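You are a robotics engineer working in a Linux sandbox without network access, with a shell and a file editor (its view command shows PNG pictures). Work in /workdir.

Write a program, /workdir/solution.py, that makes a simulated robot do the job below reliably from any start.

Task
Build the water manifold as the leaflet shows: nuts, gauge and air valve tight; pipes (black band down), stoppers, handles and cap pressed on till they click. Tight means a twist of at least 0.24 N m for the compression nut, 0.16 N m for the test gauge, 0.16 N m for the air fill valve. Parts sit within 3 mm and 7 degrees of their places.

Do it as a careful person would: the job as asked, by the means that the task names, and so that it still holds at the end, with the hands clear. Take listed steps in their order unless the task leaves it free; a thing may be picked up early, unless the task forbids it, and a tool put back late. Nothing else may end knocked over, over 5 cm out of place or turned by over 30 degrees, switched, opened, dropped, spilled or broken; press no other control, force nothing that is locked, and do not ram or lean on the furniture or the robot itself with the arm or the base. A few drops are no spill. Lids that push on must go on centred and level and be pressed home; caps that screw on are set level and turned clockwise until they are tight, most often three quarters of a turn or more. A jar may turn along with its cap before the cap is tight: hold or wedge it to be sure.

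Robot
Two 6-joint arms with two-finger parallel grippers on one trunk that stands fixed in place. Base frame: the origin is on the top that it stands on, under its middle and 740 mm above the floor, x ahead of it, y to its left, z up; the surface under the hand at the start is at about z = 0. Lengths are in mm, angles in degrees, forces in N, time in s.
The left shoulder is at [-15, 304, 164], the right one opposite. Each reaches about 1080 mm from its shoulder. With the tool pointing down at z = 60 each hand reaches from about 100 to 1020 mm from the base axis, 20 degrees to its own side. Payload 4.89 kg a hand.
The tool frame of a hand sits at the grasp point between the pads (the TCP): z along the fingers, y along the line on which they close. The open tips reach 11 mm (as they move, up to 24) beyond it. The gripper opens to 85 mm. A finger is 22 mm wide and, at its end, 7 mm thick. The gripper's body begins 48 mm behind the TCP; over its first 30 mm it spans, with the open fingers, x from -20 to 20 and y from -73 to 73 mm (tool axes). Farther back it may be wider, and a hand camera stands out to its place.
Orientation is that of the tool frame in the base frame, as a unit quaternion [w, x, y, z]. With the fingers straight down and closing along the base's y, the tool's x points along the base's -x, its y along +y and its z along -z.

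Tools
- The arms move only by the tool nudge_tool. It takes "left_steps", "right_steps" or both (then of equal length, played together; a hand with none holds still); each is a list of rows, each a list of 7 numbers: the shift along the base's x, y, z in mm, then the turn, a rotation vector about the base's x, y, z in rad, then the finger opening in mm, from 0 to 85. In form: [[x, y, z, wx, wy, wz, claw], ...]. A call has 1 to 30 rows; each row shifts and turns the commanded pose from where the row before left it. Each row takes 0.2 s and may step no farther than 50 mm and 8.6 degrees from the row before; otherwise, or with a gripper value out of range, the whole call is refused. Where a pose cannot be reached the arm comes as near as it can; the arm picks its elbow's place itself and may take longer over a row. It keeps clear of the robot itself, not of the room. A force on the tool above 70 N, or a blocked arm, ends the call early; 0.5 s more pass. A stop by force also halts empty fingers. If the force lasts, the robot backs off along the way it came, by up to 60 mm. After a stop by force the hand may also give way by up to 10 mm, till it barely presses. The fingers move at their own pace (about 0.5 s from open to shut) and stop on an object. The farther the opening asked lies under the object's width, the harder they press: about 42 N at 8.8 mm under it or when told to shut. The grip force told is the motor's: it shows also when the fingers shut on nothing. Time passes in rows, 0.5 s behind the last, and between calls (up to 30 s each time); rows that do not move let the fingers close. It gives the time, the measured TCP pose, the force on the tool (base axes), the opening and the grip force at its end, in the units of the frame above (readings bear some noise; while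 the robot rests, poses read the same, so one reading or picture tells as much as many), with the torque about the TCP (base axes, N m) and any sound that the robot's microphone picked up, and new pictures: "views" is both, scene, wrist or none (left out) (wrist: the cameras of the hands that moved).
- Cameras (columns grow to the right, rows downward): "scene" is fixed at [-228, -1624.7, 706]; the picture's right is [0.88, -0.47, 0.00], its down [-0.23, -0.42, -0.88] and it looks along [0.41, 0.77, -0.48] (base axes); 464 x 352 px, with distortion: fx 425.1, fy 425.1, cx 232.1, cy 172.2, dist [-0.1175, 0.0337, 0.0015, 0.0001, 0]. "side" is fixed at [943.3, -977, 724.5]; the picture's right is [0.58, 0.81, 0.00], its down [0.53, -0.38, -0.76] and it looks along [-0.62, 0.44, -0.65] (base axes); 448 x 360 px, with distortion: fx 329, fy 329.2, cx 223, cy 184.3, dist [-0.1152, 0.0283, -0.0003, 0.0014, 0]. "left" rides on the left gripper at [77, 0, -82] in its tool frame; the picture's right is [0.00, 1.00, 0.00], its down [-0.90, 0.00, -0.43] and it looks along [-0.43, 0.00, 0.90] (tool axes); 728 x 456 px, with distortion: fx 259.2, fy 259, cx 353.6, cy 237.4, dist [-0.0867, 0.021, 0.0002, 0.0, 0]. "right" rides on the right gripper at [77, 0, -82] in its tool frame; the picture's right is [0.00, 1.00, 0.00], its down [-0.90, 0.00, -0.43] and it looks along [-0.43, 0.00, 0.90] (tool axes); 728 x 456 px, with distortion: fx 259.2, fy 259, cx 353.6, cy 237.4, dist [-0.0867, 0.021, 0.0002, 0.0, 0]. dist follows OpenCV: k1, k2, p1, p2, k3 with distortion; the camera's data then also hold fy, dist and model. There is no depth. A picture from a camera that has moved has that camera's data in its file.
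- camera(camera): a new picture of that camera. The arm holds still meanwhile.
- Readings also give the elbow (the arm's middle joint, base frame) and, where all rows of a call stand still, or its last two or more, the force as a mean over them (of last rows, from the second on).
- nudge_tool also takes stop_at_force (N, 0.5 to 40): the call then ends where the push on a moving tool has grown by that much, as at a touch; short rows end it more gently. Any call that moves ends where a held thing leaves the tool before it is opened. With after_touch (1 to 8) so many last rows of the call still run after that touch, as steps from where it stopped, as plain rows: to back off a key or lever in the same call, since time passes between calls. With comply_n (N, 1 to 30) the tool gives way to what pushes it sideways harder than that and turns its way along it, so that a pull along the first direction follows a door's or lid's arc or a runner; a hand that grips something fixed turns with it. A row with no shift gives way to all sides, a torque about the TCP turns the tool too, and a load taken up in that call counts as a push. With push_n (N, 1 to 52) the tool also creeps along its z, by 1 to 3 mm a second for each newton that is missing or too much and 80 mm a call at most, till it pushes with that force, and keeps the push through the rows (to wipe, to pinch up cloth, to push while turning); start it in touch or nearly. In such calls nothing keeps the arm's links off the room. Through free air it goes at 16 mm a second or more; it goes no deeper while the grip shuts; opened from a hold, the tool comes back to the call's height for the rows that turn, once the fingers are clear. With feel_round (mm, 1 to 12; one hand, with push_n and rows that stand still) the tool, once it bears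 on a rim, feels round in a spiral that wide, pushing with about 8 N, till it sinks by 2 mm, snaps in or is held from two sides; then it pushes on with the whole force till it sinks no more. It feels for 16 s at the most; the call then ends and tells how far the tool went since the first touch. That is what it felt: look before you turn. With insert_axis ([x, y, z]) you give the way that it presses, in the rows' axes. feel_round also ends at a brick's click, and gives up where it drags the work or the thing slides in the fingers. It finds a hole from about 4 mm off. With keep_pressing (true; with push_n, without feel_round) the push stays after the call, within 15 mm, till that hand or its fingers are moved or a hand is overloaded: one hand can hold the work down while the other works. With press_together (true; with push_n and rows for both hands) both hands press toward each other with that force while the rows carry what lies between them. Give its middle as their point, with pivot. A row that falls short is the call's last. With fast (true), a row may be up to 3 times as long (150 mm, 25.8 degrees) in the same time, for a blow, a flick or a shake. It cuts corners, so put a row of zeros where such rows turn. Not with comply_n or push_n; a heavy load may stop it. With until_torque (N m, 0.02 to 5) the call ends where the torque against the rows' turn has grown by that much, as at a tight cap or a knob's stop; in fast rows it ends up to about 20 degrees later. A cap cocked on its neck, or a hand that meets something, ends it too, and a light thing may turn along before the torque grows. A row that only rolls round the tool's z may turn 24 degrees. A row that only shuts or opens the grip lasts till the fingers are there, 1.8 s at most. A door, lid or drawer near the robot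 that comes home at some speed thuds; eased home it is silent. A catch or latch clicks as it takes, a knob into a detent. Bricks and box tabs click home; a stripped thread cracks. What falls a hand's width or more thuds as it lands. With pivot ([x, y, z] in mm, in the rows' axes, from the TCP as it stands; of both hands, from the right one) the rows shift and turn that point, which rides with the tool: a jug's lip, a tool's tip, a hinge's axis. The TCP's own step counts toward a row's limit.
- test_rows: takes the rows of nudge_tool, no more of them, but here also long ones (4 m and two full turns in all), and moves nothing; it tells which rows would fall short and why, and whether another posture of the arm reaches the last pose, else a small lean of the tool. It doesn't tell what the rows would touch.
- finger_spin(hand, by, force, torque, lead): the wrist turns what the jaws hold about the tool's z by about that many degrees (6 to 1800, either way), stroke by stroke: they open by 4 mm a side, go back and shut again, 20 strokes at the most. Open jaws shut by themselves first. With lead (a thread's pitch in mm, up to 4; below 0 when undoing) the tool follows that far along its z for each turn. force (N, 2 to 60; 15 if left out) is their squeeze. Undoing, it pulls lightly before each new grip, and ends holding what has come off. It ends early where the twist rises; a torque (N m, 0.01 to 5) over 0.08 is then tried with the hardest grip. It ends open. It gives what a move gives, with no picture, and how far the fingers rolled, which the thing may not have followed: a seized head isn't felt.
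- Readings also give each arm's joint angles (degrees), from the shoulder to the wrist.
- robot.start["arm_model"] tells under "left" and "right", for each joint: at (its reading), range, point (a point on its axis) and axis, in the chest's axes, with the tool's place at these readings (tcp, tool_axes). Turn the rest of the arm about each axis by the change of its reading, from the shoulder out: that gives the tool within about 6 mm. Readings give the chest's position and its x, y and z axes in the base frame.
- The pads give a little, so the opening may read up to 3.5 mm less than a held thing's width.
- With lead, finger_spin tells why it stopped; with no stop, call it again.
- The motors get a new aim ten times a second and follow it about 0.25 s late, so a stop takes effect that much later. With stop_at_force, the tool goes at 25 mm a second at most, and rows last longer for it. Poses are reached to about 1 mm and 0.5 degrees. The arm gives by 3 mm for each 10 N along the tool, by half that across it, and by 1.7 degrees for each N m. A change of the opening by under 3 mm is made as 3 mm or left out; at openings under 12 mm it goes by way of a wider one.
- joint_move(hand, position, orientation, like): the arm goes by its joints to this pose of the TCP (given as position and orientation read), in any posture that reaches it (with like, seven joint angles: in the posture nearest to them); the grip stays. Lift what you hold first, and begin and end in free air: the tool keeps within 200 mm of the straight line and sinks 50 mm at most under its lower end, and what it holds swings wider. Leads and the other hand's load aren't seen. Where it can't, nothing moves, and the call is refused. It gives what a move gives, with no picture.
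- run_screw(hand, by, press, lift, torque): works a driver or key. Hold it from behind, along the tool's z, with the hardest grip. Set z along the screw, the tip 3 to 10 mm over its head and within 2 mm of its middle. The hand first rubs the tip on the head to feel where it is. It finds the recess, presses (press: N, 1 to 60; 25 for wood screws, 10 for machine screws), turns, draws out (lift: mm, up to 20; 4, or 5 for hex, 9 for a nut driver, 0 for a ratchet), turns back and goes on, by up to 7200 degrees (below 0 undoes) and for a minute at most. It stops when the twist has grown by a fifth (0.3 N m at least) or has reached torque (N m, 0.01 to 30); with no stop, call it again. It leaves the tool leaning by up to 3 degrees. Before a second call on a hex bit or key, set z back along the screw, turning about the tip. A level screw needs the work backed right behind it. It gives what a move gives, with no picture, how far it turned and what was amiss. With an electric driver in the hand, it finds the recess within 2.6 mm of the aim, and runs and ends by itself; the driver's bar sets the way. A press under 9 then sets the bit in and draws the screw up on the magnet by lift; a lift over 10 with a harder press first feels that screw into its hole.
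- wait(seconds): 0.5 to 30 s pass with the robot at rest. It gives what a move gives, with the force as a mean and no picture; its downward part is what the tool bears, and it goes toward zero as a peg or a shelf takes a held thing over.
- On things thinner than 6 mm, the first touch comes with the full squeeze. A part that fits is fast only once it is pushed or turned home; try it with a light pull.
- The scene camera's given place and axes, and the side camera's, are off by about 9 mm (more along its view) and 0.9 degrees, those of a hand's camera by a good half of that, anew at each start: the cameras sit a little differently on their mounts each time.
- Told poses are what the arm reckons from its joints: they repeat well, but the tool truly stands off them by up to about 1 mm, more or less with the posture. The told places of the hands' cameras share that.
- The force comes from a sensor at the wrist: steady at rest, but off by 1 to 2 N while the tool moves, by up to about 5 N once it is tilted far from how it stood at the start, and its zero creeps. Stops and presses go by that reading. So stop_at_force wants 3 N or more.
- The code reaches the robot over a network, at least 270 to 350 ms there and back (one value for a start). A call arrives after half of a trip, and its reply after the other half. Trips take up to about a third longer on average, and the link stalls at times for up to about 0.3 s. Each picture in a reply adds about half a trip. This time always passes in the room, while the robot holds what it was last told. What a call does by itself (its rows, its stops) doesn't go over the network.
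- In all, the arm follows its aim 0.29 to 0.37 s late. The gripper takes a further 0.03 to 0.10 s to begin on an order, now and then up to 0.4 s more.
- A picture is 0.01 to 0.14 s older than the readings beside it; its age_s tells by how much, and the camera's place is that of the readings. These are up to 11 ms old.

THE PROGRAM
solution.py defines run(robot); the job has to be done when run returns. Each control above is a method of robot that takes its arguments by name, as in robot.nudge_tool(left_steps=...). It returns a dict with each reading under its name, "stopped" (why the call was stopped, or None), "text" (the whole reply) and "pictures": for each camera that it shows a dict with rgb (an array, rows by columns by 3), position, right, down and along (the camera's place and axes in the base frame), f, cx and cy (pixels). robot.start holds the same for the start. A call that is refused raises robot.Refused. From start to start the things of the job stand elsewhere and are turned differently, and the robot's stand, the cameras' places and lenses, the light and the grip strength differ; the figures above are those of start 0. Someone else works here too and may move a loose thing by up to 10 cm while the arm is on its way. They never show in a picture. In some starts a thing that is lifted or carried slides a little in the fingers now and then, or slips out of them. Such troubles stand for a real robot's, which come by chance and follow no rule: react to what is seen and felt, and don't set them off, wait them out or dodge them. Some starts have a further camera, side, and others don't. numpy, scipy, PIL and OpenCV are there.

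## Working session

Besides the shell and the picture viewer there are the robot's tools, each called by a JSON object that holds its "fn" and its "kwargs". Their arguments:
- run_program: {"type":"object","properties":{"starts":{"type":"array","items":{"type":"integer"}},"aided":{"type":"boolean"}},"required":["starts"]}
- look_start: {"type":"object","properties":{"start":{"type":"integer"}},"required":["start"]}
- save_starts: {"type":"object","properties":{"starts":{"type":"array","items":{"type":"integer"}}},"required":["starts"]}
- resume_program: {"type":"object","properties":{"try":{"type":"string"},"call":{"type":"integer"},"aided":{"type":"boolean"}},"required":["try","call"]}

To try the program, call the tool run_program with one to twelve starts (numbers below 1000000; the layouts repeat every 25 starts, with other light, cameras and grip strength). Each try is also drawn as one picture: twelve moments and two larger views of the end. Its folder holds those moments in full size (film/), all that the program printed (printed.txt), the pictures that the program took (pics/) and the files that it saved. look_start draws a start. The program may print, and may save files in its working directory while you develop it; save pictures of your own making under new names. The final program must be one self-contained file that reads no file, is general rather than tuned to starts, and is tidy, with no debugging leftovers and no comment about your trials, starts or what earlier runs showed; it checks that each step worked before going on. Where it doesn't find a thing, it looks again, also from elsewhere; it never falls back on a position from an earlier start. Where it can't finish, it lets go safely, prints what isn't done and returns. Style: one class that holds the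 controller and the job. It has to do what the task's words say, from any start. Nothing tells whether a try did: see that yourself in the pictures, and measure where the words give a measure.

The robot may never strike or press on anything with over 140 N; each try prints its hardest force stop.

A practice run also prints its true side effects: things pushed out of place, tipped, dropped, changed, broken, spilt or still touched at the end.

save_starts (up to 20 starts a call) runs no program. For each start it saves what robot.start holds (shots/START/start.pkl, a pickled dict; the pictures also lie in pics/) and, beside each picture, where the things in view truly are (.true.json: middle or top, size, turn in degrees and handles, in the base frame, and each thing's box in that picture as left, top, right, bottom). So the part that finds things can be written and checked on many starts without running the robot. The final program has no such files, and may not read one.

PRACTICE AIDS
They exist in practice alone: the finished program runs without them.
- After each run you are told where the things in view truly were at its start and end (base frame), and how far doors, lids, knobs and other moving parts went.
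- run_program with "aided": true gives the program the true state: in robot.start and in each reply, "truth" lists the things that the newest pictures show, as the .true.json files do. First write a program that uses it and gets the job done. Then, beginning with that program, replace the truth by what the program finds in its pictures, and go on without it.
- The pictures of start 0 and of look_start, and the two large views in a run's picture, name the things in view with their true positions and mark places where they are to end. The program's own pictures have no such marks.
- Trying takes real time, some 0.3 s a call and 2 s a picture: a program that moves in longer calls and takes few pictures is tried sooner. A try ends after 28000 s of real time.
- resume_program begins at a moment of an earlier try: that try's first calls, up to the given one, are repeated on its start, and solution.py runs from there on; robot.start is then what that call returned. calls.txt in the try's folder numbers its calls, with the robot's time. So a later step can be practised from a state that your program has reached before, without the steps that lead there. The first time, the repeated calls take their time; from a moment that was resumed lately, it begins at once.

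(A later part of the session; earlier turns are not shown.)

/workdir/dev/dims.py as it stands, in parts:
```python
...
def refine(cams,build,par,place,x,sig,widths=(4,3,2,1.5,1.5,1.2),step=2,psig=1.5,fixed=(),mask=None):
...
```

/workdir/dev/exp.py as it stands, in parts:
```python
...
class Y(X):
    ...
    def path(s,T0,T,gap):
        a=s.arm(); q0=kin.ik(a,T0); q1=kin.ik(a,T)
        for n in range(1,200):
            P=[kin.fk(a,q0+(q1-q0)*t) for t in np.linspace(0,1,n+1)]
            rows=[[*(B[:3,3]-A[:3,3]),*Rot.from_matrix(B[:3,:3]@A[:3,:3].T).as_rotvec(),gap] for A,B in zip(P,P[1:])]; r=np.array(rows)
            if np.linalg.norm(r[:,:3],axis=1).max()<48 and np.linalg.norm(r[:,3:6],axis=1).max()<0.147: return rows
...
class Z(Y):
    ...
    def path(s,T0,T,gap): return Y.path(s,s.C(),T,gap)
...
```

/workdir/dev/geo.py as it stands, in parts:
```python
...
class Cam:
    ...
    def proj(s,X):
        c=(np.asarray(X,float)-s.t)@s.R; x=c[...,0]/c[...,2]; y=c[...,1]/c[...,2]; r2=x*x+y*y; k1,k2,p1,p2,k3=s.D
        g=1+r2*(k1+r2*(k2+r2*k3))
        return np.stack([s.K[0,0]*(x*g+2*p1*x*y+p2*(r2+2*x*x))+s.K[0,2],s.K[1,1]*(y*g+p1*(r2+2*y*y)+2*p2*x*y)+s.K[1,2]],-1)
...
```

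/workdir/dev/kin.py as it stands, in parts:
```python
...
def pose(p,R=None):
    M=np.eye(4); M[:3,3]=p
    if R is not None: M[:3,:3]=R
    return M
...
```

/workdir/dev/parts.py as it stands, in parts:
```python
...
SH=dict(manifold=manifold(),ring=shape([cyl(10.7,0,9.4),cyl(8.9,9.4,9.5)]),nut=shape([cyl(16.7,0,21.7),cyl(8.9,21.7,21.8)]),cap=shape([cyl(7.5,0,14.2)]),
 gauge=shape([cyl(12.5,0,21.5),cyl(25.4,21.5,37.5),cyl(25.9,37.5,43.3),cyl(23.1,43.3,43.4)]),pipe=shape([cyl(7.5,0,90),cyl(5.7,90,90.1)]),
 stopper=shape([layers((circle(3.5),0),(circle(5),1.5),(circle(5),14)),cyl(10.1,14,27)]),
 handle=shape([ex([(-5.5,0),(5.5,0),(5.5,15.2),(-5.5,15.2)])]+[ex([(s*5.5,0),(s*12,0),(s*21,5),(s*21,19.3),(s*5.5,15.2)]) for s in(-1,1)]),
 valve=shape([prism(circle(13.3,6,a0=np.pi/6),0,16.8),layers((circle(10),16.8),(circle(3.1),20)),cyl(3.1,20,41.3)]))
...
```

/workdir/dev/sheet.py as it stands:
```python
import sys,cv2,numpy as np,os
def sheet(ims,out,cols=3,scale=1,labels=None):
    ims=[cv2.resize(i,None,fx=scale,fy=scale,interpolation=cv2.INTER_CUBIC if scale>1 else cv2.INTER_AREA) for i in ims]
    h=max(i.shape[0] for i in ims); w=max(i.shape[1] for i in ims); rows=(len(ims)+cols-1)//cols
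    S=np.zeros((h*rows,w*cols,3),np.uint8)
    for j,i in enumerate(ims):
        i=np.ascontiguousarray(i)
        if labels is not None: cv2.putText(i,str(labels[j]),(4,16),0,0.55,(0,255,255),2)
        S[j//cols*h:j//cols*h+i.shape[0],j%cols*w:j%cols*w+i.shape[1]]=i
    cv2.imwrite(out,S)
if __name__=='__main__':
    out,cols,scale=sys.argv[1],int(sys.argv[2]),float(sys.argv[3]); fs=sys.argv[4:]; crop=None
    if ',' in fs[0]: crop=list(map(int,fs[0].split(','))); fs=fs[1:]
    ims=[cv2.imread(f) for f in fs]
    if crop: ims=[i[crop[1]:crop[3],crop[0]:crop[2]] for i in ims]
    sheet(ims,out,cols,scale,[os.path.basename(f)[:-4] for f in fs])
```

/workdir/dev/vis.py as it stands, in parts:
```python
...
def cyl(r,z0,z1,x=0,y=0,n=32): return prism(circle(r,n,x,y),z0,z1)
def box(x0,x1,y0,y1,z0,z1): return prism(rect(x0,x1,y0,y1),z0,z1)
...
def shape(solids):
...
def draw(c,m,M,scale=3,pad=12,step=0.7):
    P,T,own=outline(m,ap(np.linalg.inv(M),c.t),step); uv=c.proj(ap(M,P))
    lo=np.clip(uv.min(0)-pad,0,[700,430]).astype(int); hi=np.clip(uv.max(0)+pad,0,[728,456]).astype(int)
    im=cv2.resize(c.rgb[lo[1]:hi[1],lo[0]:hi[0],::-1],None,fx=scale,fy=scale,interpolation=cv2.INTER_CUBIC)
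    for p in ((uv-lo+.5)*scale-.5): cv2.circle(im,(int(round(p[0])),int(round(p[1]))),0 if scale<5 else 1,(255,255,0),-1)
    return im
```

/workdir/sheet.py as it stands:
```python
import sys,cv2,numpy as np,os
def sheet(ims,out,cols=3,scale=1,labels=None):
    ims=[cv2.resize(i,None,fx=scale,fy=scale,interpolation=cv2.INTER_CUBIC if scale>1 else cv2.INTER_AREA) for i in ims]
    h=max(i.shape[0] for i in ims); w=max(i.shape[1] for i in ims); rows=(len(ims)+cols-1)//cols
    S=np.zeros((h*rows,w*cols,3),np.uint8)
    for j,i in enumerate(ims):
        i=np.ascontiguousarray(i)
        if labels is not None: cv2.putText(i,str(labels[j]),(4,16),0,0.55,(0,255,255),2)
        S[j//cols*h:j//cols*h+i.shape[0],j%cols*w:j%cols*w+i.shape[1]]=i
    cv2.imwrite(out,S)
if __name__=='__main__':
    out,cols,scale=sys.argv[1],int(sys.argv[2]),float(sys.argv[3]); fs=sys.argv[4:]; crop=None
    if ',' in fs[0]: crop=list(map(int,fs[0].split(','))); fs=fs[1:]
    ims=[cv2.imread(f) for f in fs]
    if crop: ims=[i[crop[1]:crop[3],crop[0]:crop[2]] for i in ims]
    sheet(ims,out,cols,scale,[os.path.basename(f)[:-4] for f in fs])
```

View /workdir/tmp/a.png

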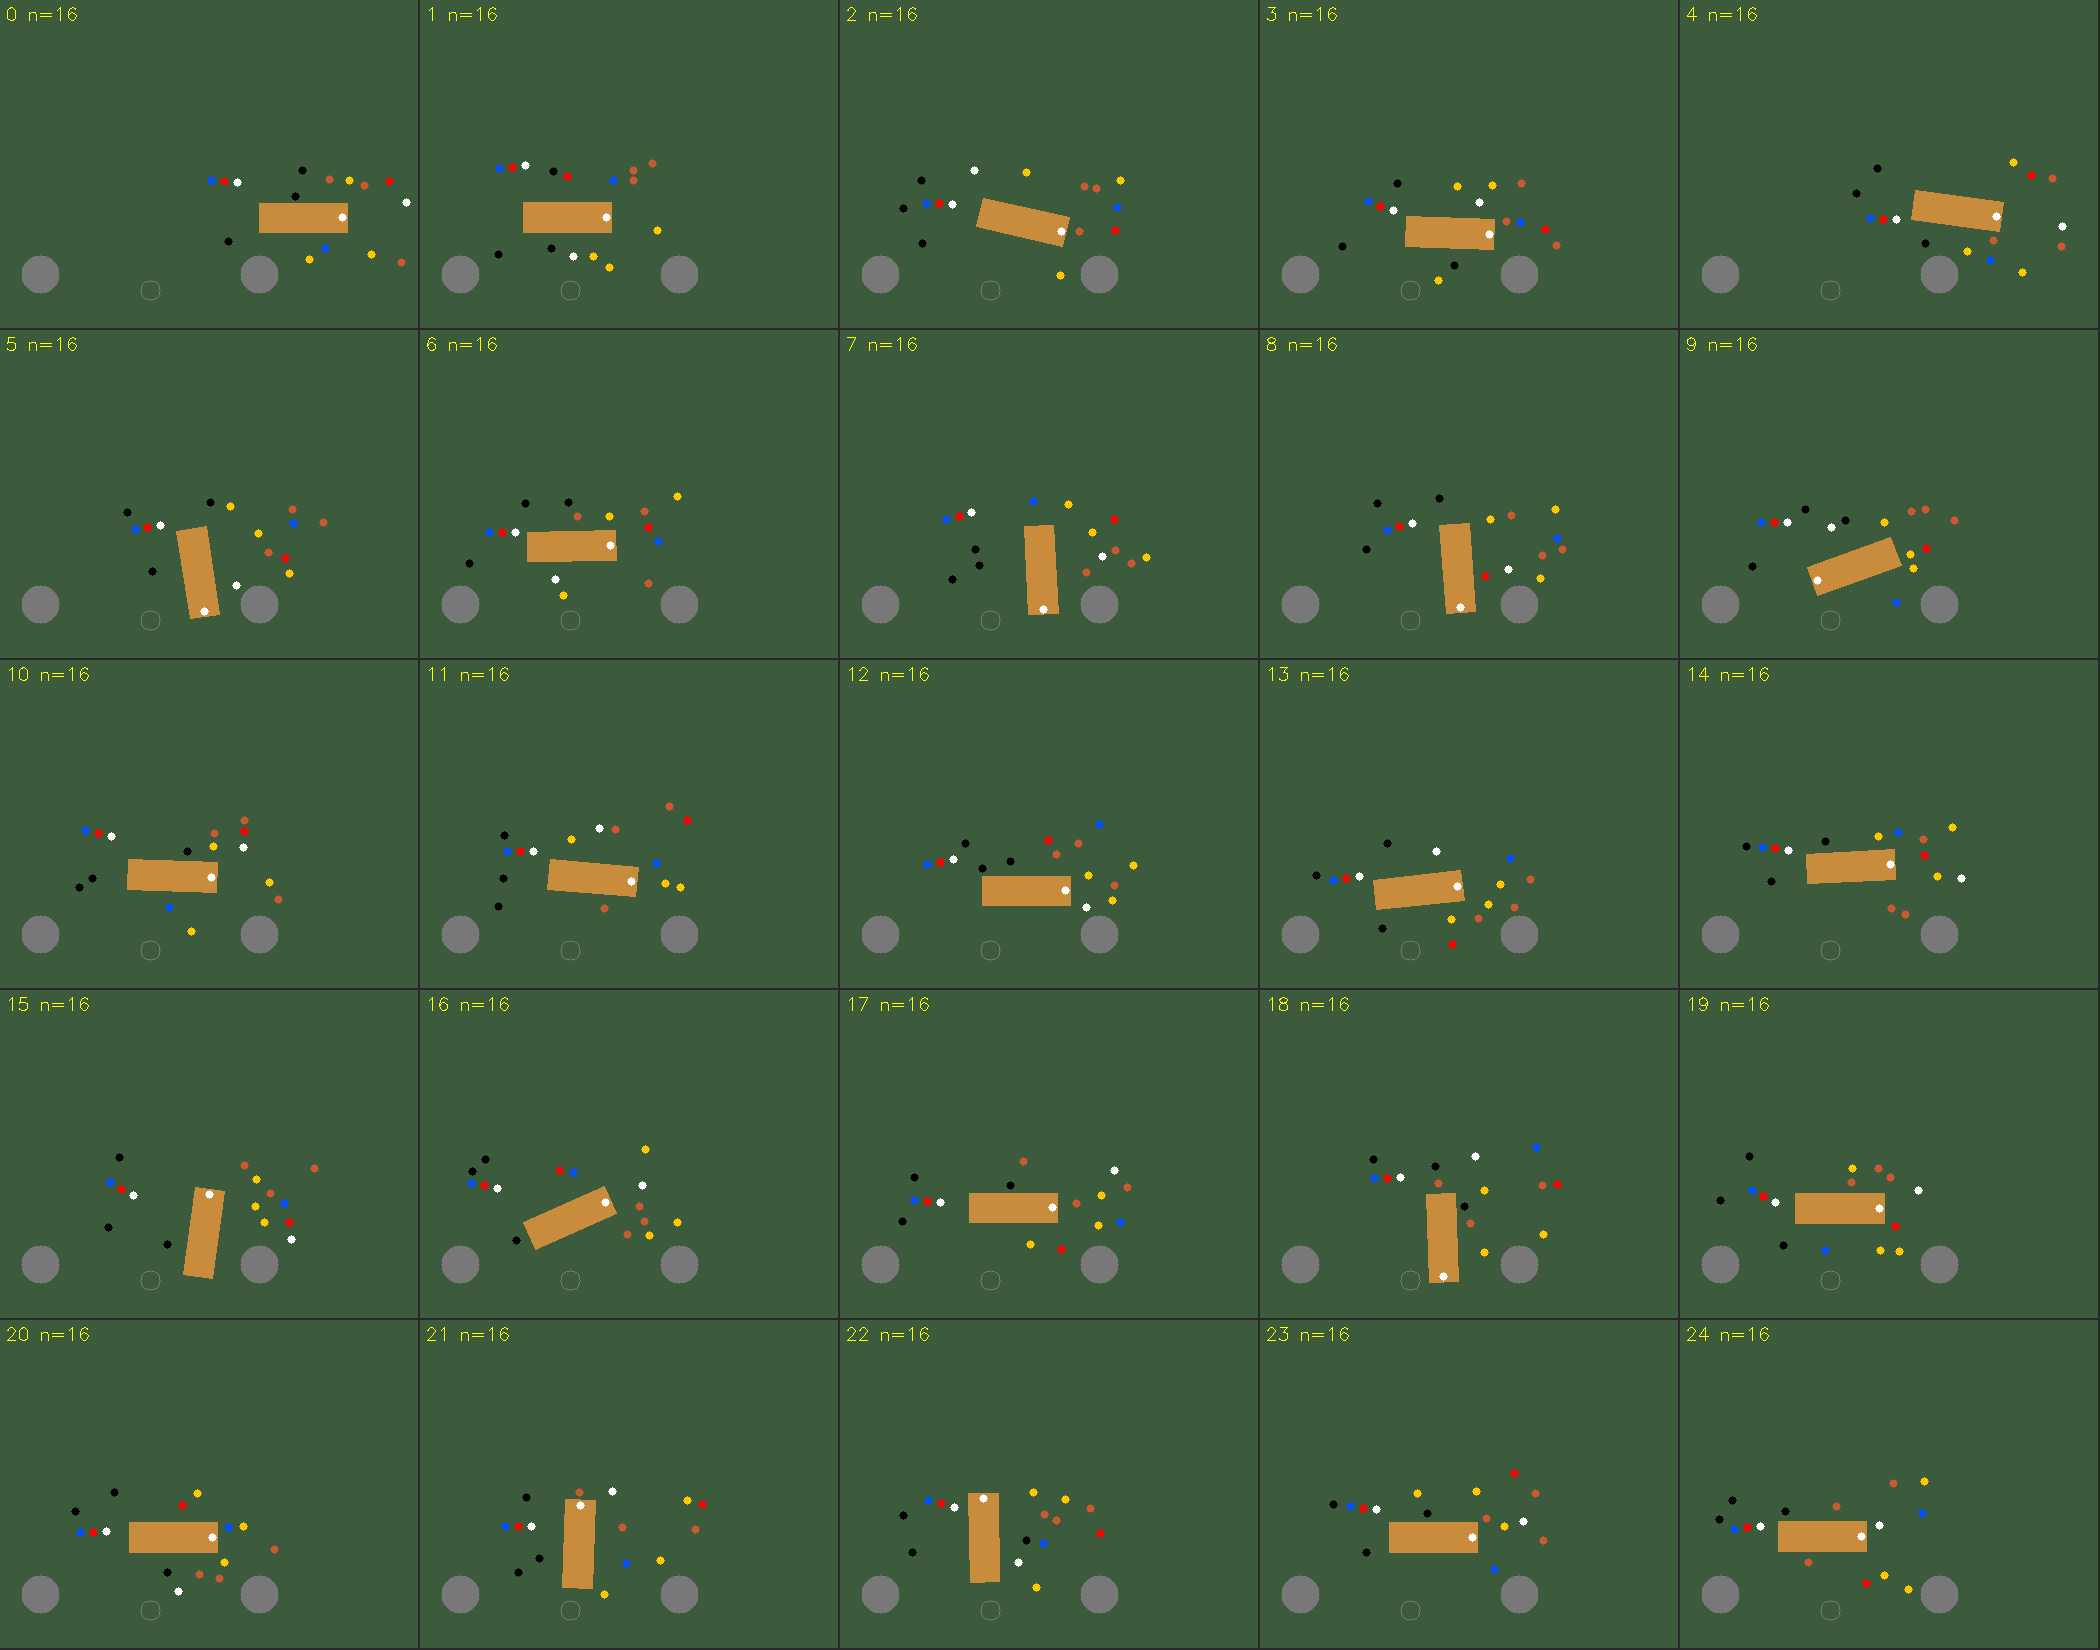

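View /workdir/tmp/b.png

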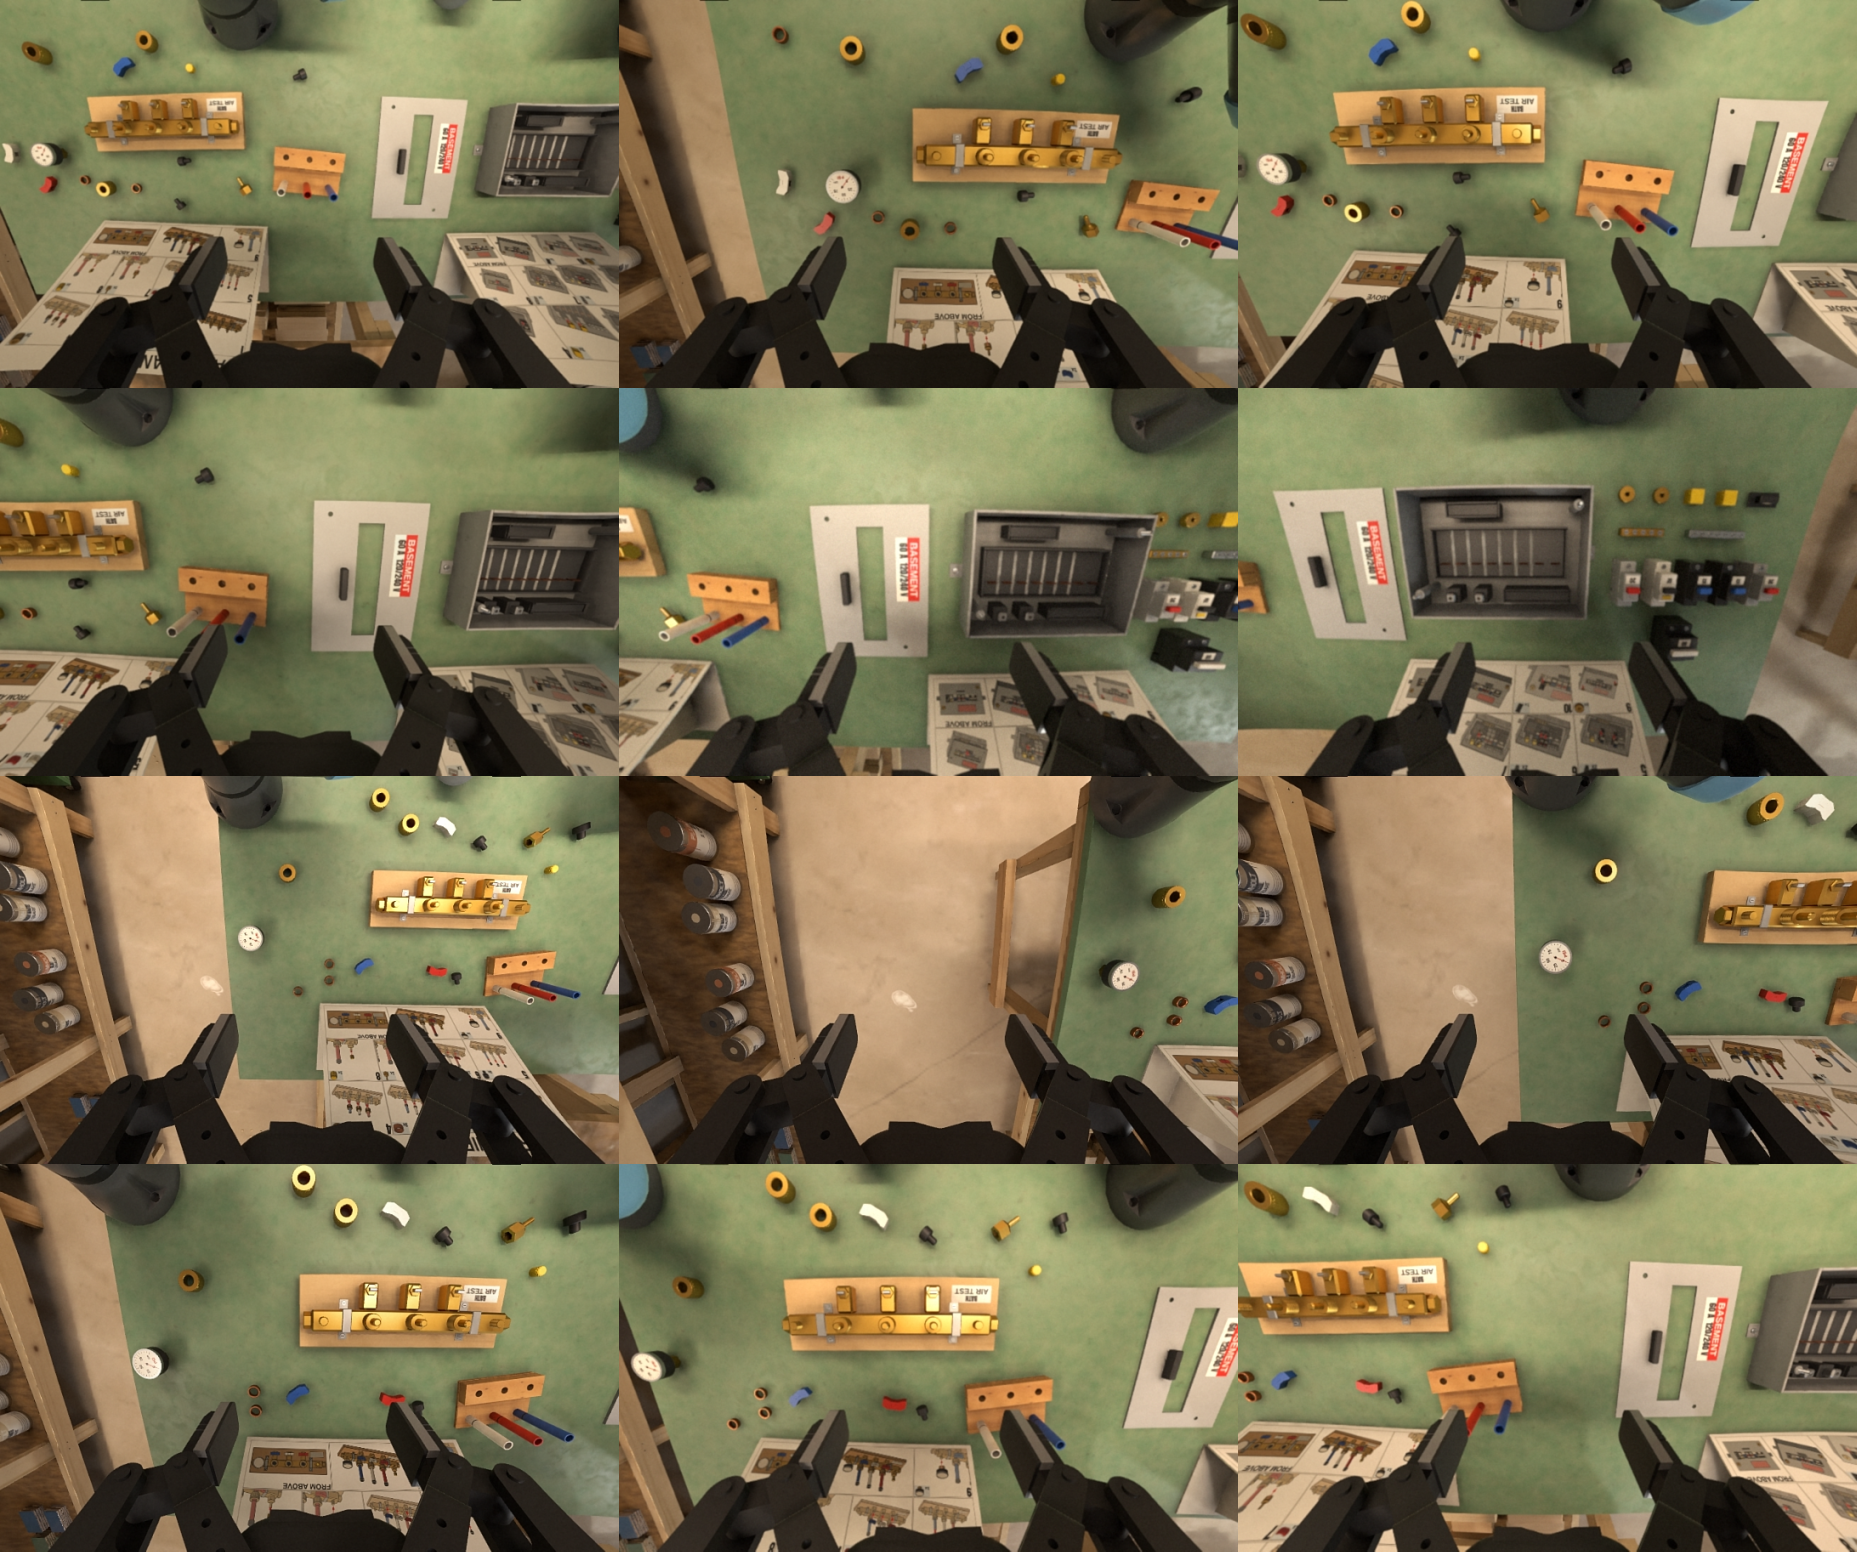

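```bash
cd /workdir; cat > tmp/r1.py <<'E'
import sys,pickle,numpy as np,cv2; sys.path[:0]=['/workdir','/workdir/dev']; from sheet import sheet; from dims import *
from parts import SH
corr,M=pickle.load(open('tmp/cal51.pkl','rb'))
S=pickle.load(open('runs/009_start51/shots.pkl','rb'))
cams=[Cam(s[1],corr) for s in S[:5]]
# rack frame: origin at red peg, x along row (white -> blue), y towards the block
def build(p):
    return [box(-p.a,p.a,p.y0,p.y1,0,p.h),box(-p.b,p.b,p.y2,p.y3,p.h,p.H)]+[cyl(7.5,8,98,x,0) for x in (-50,0,50)]
par=dict(a=75,y0=-20,y1=75,h=8,b=75,y2=40,y3=75,H=30)
place=lambda x,k: pose([x[0],x[1],0],x[2])
x=np.array([471,221,97.])
m=shape(build(NS(**par)))
sheet([draw(c,m,place(x,0),2,40) for c in cams],'tmp/a.png',3)
E
python3 tmp/r1.py
```

```text
(no output)
```

View /workdir/tmp/a.png

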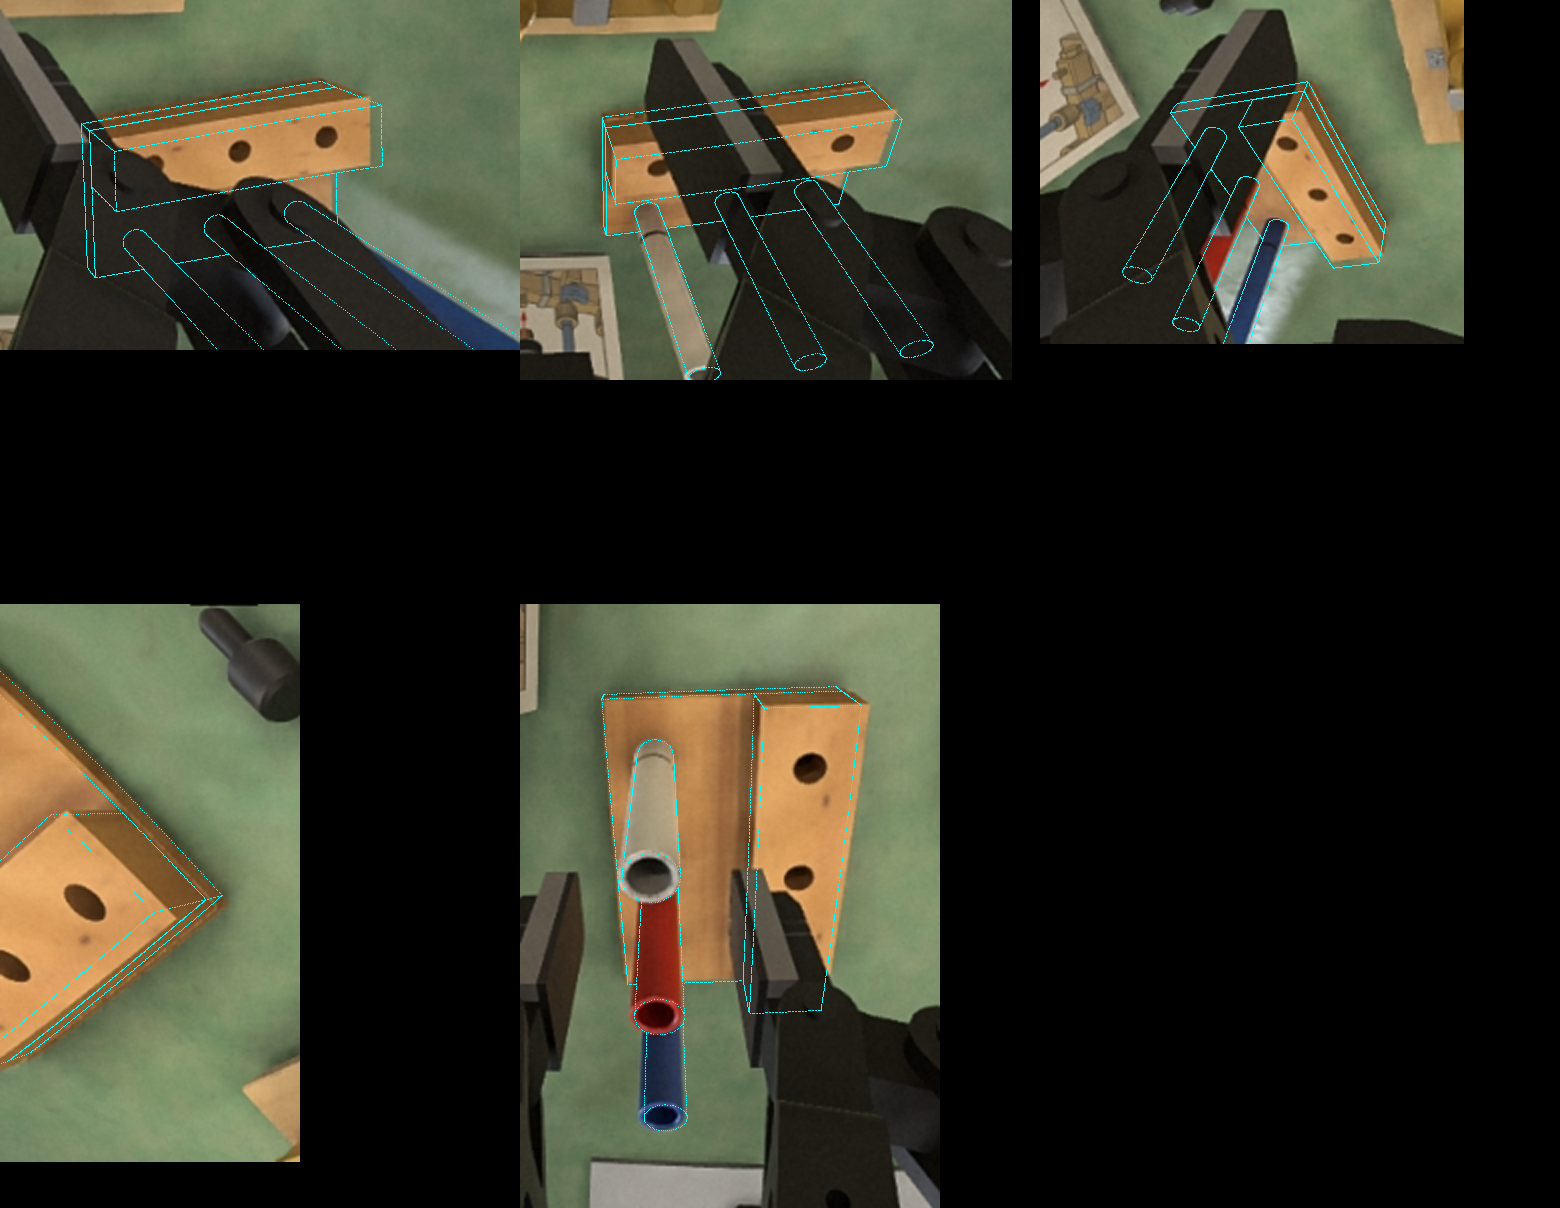

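```bash
cd /workdir; cat > tmp/r1.py <<'E'
import sys,pickle,numpy as np,cv2; sys.path[:0]=['/workdir','/workdir/dev']; from sheet import sheet; from dims import *
from parts import SH
corr,M=pickle.load(open('tmp/cal51.pkl','rb'))
S=pickle.load(open('runs/009_start51/shots.pkl','rb'))
cams=[Cam(s[1],corr) for s in S[:5]]
for c in cams:
    dark=cv2.dilate(cv2.morphologyEx((c.rgb.max(2)<55).astype(np.uint8),cv2.MORPH_OPEN,np.ones((9,9))),np.ones((15,15)))>0
    c.block=lambda X,uv,dark=dark: dark[np.clip(uv[:,1].astype(int),0,455),np.clip(uv[:,0].astype(int),0,727)]
def build(p):
    return [box(-p.a,p.a,p.y0,p.y1,0,p.h),box(-p.b,p.b,p.y2,p.y3,p.h,p.H)]+[cyl(7.5,8,98,x,0) for x in (-50,0,50)]
par=dict(a=75,y0=-20,y1=78,h=8,b=75,y2=41,y3=78,H=26)
place=lambda x,k: pose([x[0],x[1],0],x[2])
x,m=refine(cams,build,par,place,[471,221,97.],[2,2,2],psig=3,mask=440,widths=(6,5,4,3,2,1.5,1.5,1.2)); print(x)
sheet([draw(c,m,place(x,0),2,40) for c in cams[2:]],'tmp/a.png',3)
# easel
S6=pickle.load(open('runs/006_start1/shots.pkl','rb'))
sheet([s[1]['rgb'][...,::-1] for s in [S6[1],S6[4],S6[5],S6[0],S[2],S[3]]],'tmp/b.png',2,1.2)
E
python3 tmp/r1.py; python3 sheet.py tmp/c.png 3 1.4 shots/1/pics/000_s*.png shots/5/pics/000_s*.png shots/9/pics/000_s*.png; ls shots/*/pics | grep png | sort | uniq -c
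```

```text
{'a': 73.39, 'y0': -19.87, 'y1': 79.08, 'h': 6.29, 'b': 74.86, 'y2': 39.78, 'y3': 79.99, 'H': 25.92} q 0.65
[472.22683698 219.33778894  96.48573124]
     25 000_left.png
     25 000_right.png
     25 000_scene.png
     25 000_side.png
```

View /workdir/tmp/b.png

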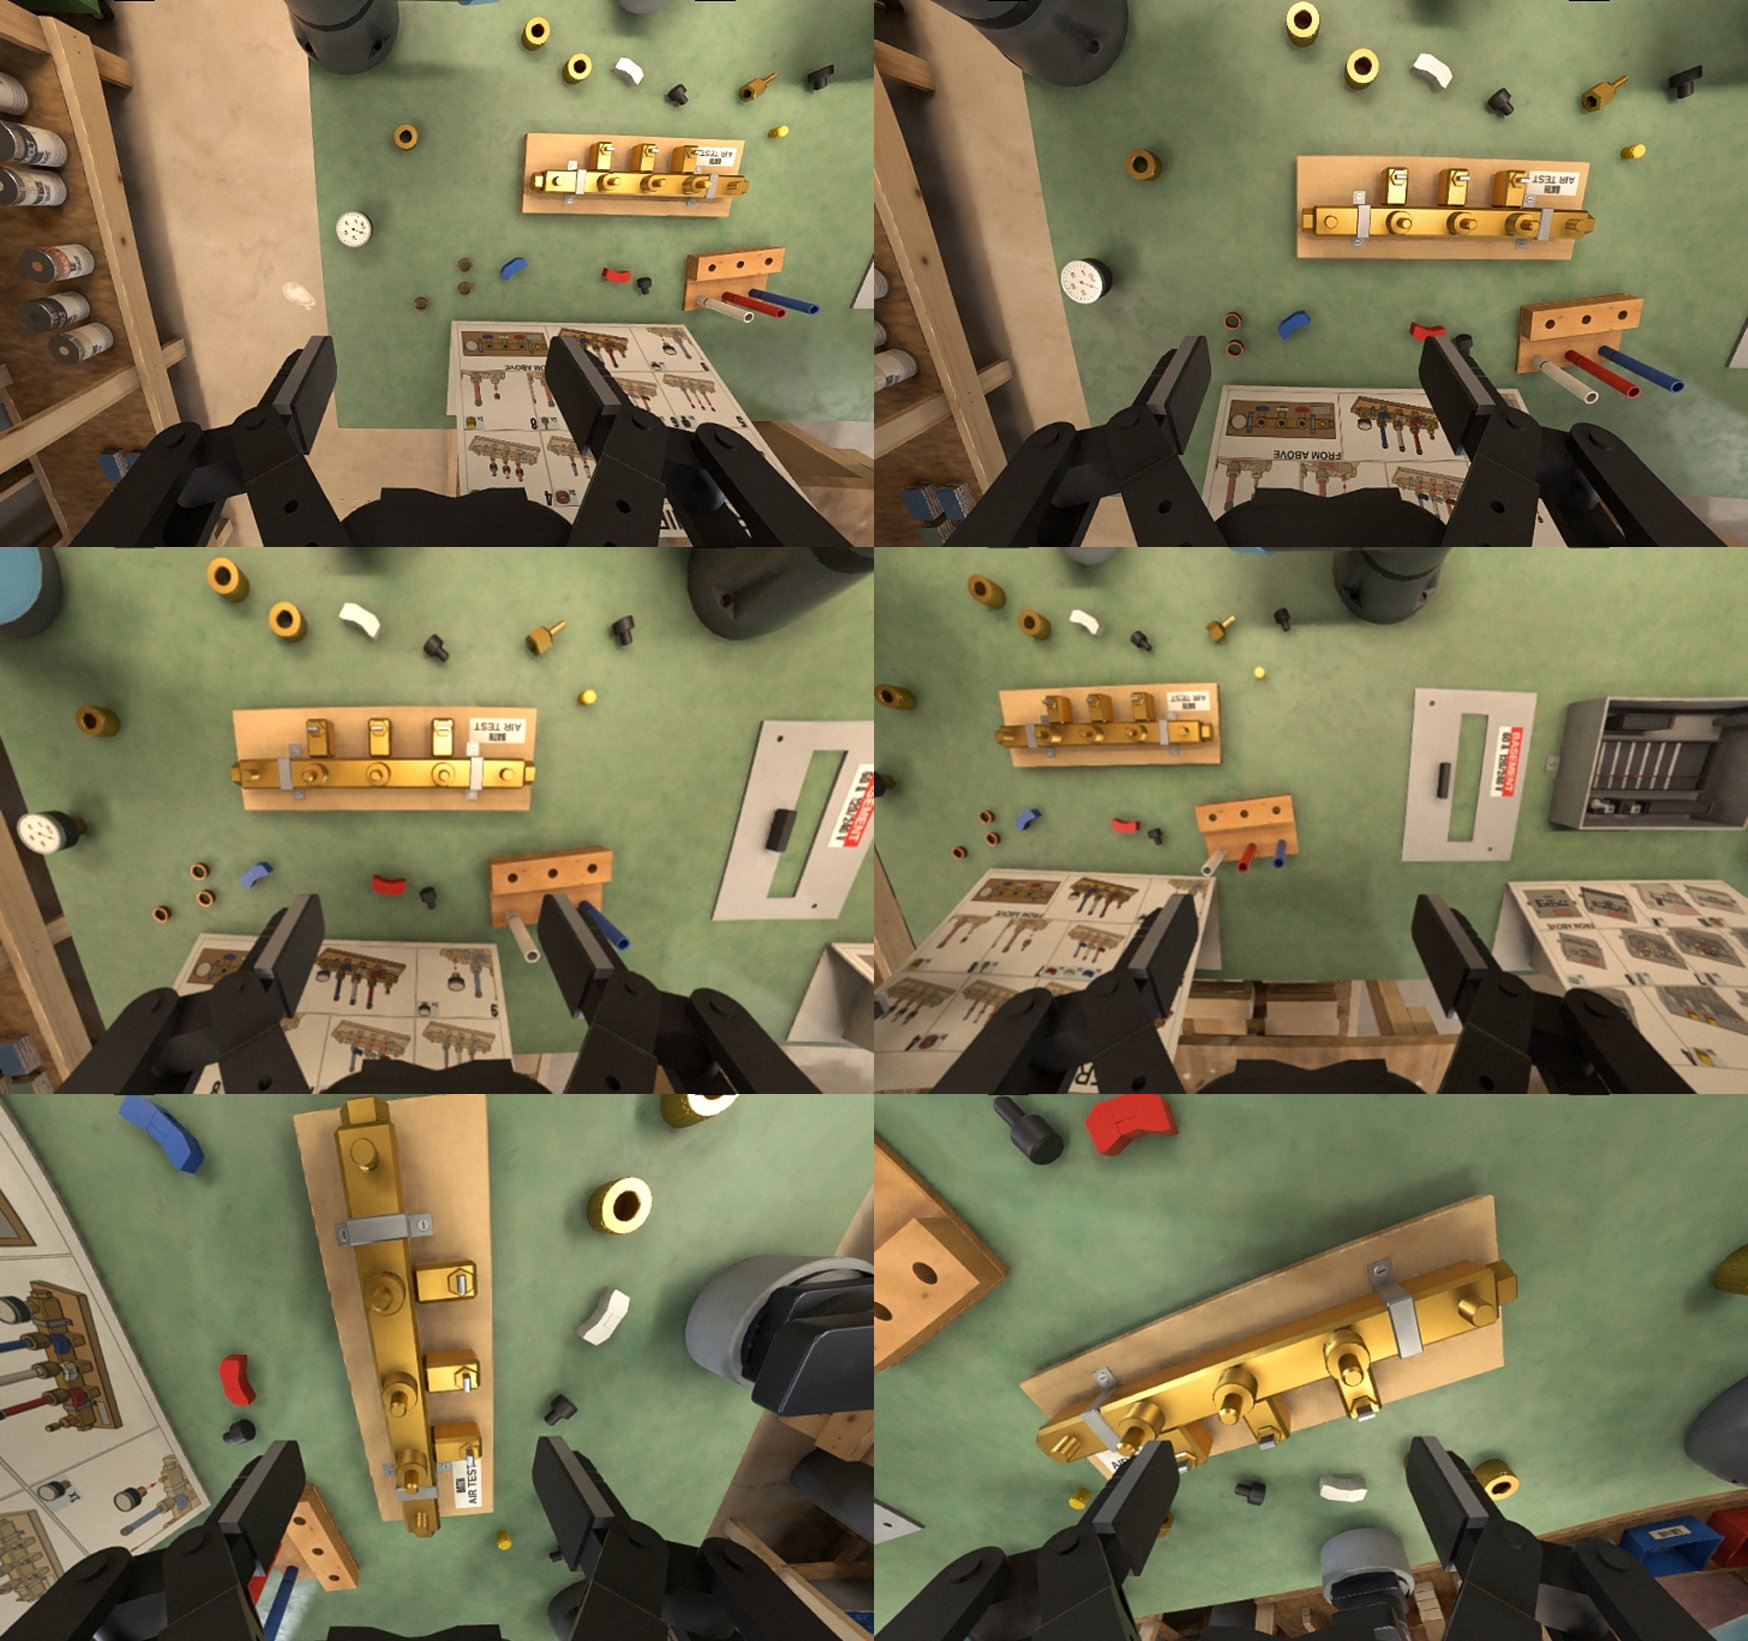

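View /workdir/tmp/c.png

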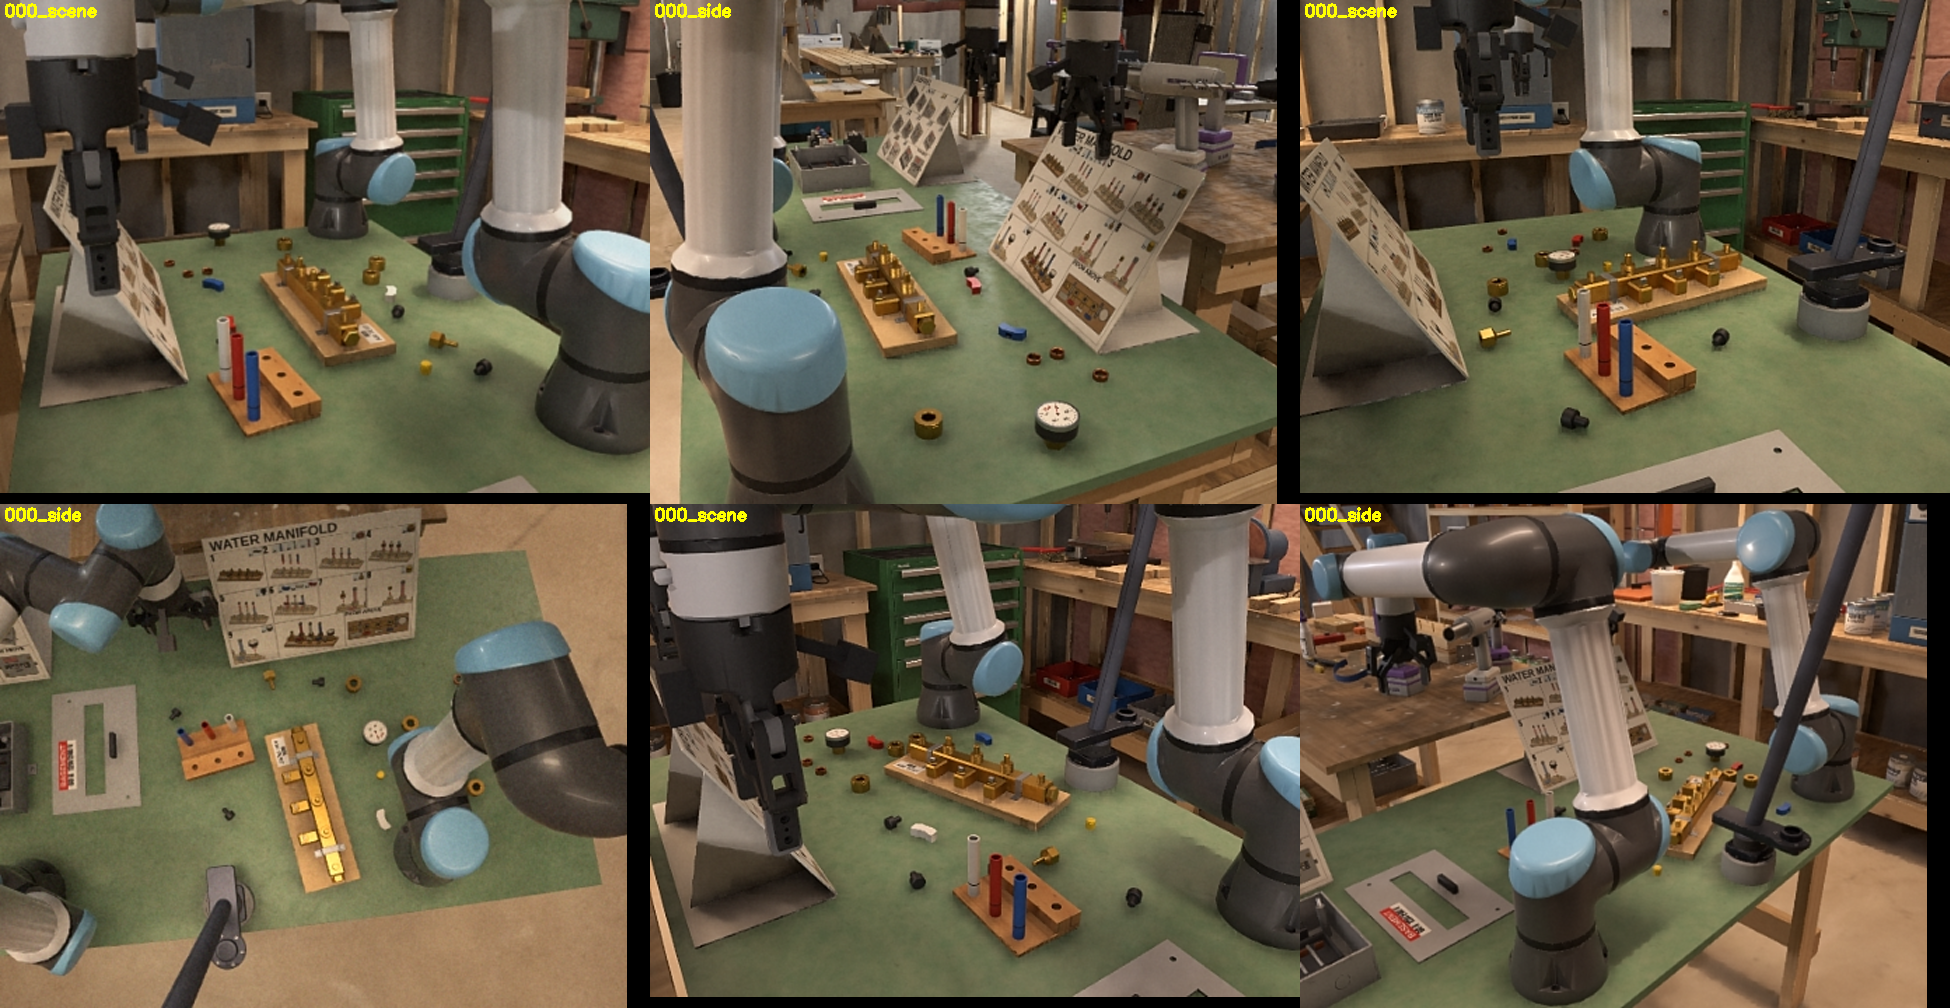

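```bash
cd /workdir; cat > tmp/e1.py <<'E'
import sys,pickle,numpy as np,cv2; sys.path[:0]=['/workdir','/workdir/dev']; from sheet import sheet; from dims import *
from scipy.optimize import least_squares
for n,pts,off in ((1,[(990,247),(1100,350),(1052,125),(1232,163)],(650,0)),(5,[(230,667),(413,640),(202,539),(421,508)],(0,504))):
    s=pickle.load(open(f'shots/{n}/start.pkl','rb')); c=Cam(s['pictures']['side']); uv=(np.array(pts)-off)/1.4
    def P(x): return ap(pose([x[0],x[1],0],x[2]),np.array([[0,x[3],0],[0,-x[3],0],[x[4],x[3],x[5]],[x[4],-x[3],x[5]]]))
    r=least_squares(lambda x:(c.proj(P(x))-uv).ravel(),[520,0,0,200,150,250]); print(r.x.round(1),r.fun.round(1))
S6=pickle.load(open('runs/006_start1/shots.pkl','rb'))
print(Cam(S6[1][1]).on(np.array([(451,321),(684,325)])/1.2,0),Cam(S6[5][1]).on(np.array([(201,933-547),(496,944-547)])/1.2,0),Cam(S6[0][1]).on(np.array([(983-874,868-547),(1217-874,876-547)])/1.2,0))
E
python3 tmp/e1.py; python3 sheet.py tmp/c.png 5 0.85 $(for i in $(seq 0 24); do echo shots/$i/pics/000_side.png; done)
```

```text
[529.4 -32.3  -0.  226.9 176.  260.3] [-6.  -0.3  4.8  0.7  6.6 -5.9 -5.3  3.7]
[ 522.2 -246.3    2.7  208.7  152.   261.3] [ 0.6 -0.   0.2 -0.1 -0.5 -0.3 -0.1  0.4]
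[[ 5.17362323e+02 -2.55237215e+02  5.68434189e-14]
 [ 5.28817956e+02  1.68635917e+02 -5.68434189e-14]] [[ 522.55675102 -264.00118531    0.        ]
 [ 533.35277939  160.36720721    0.        ]] [[ 522.17634009 -279.26264012    0.        ]
 [ 531.19815851  160.82823992    0.        ]]
```

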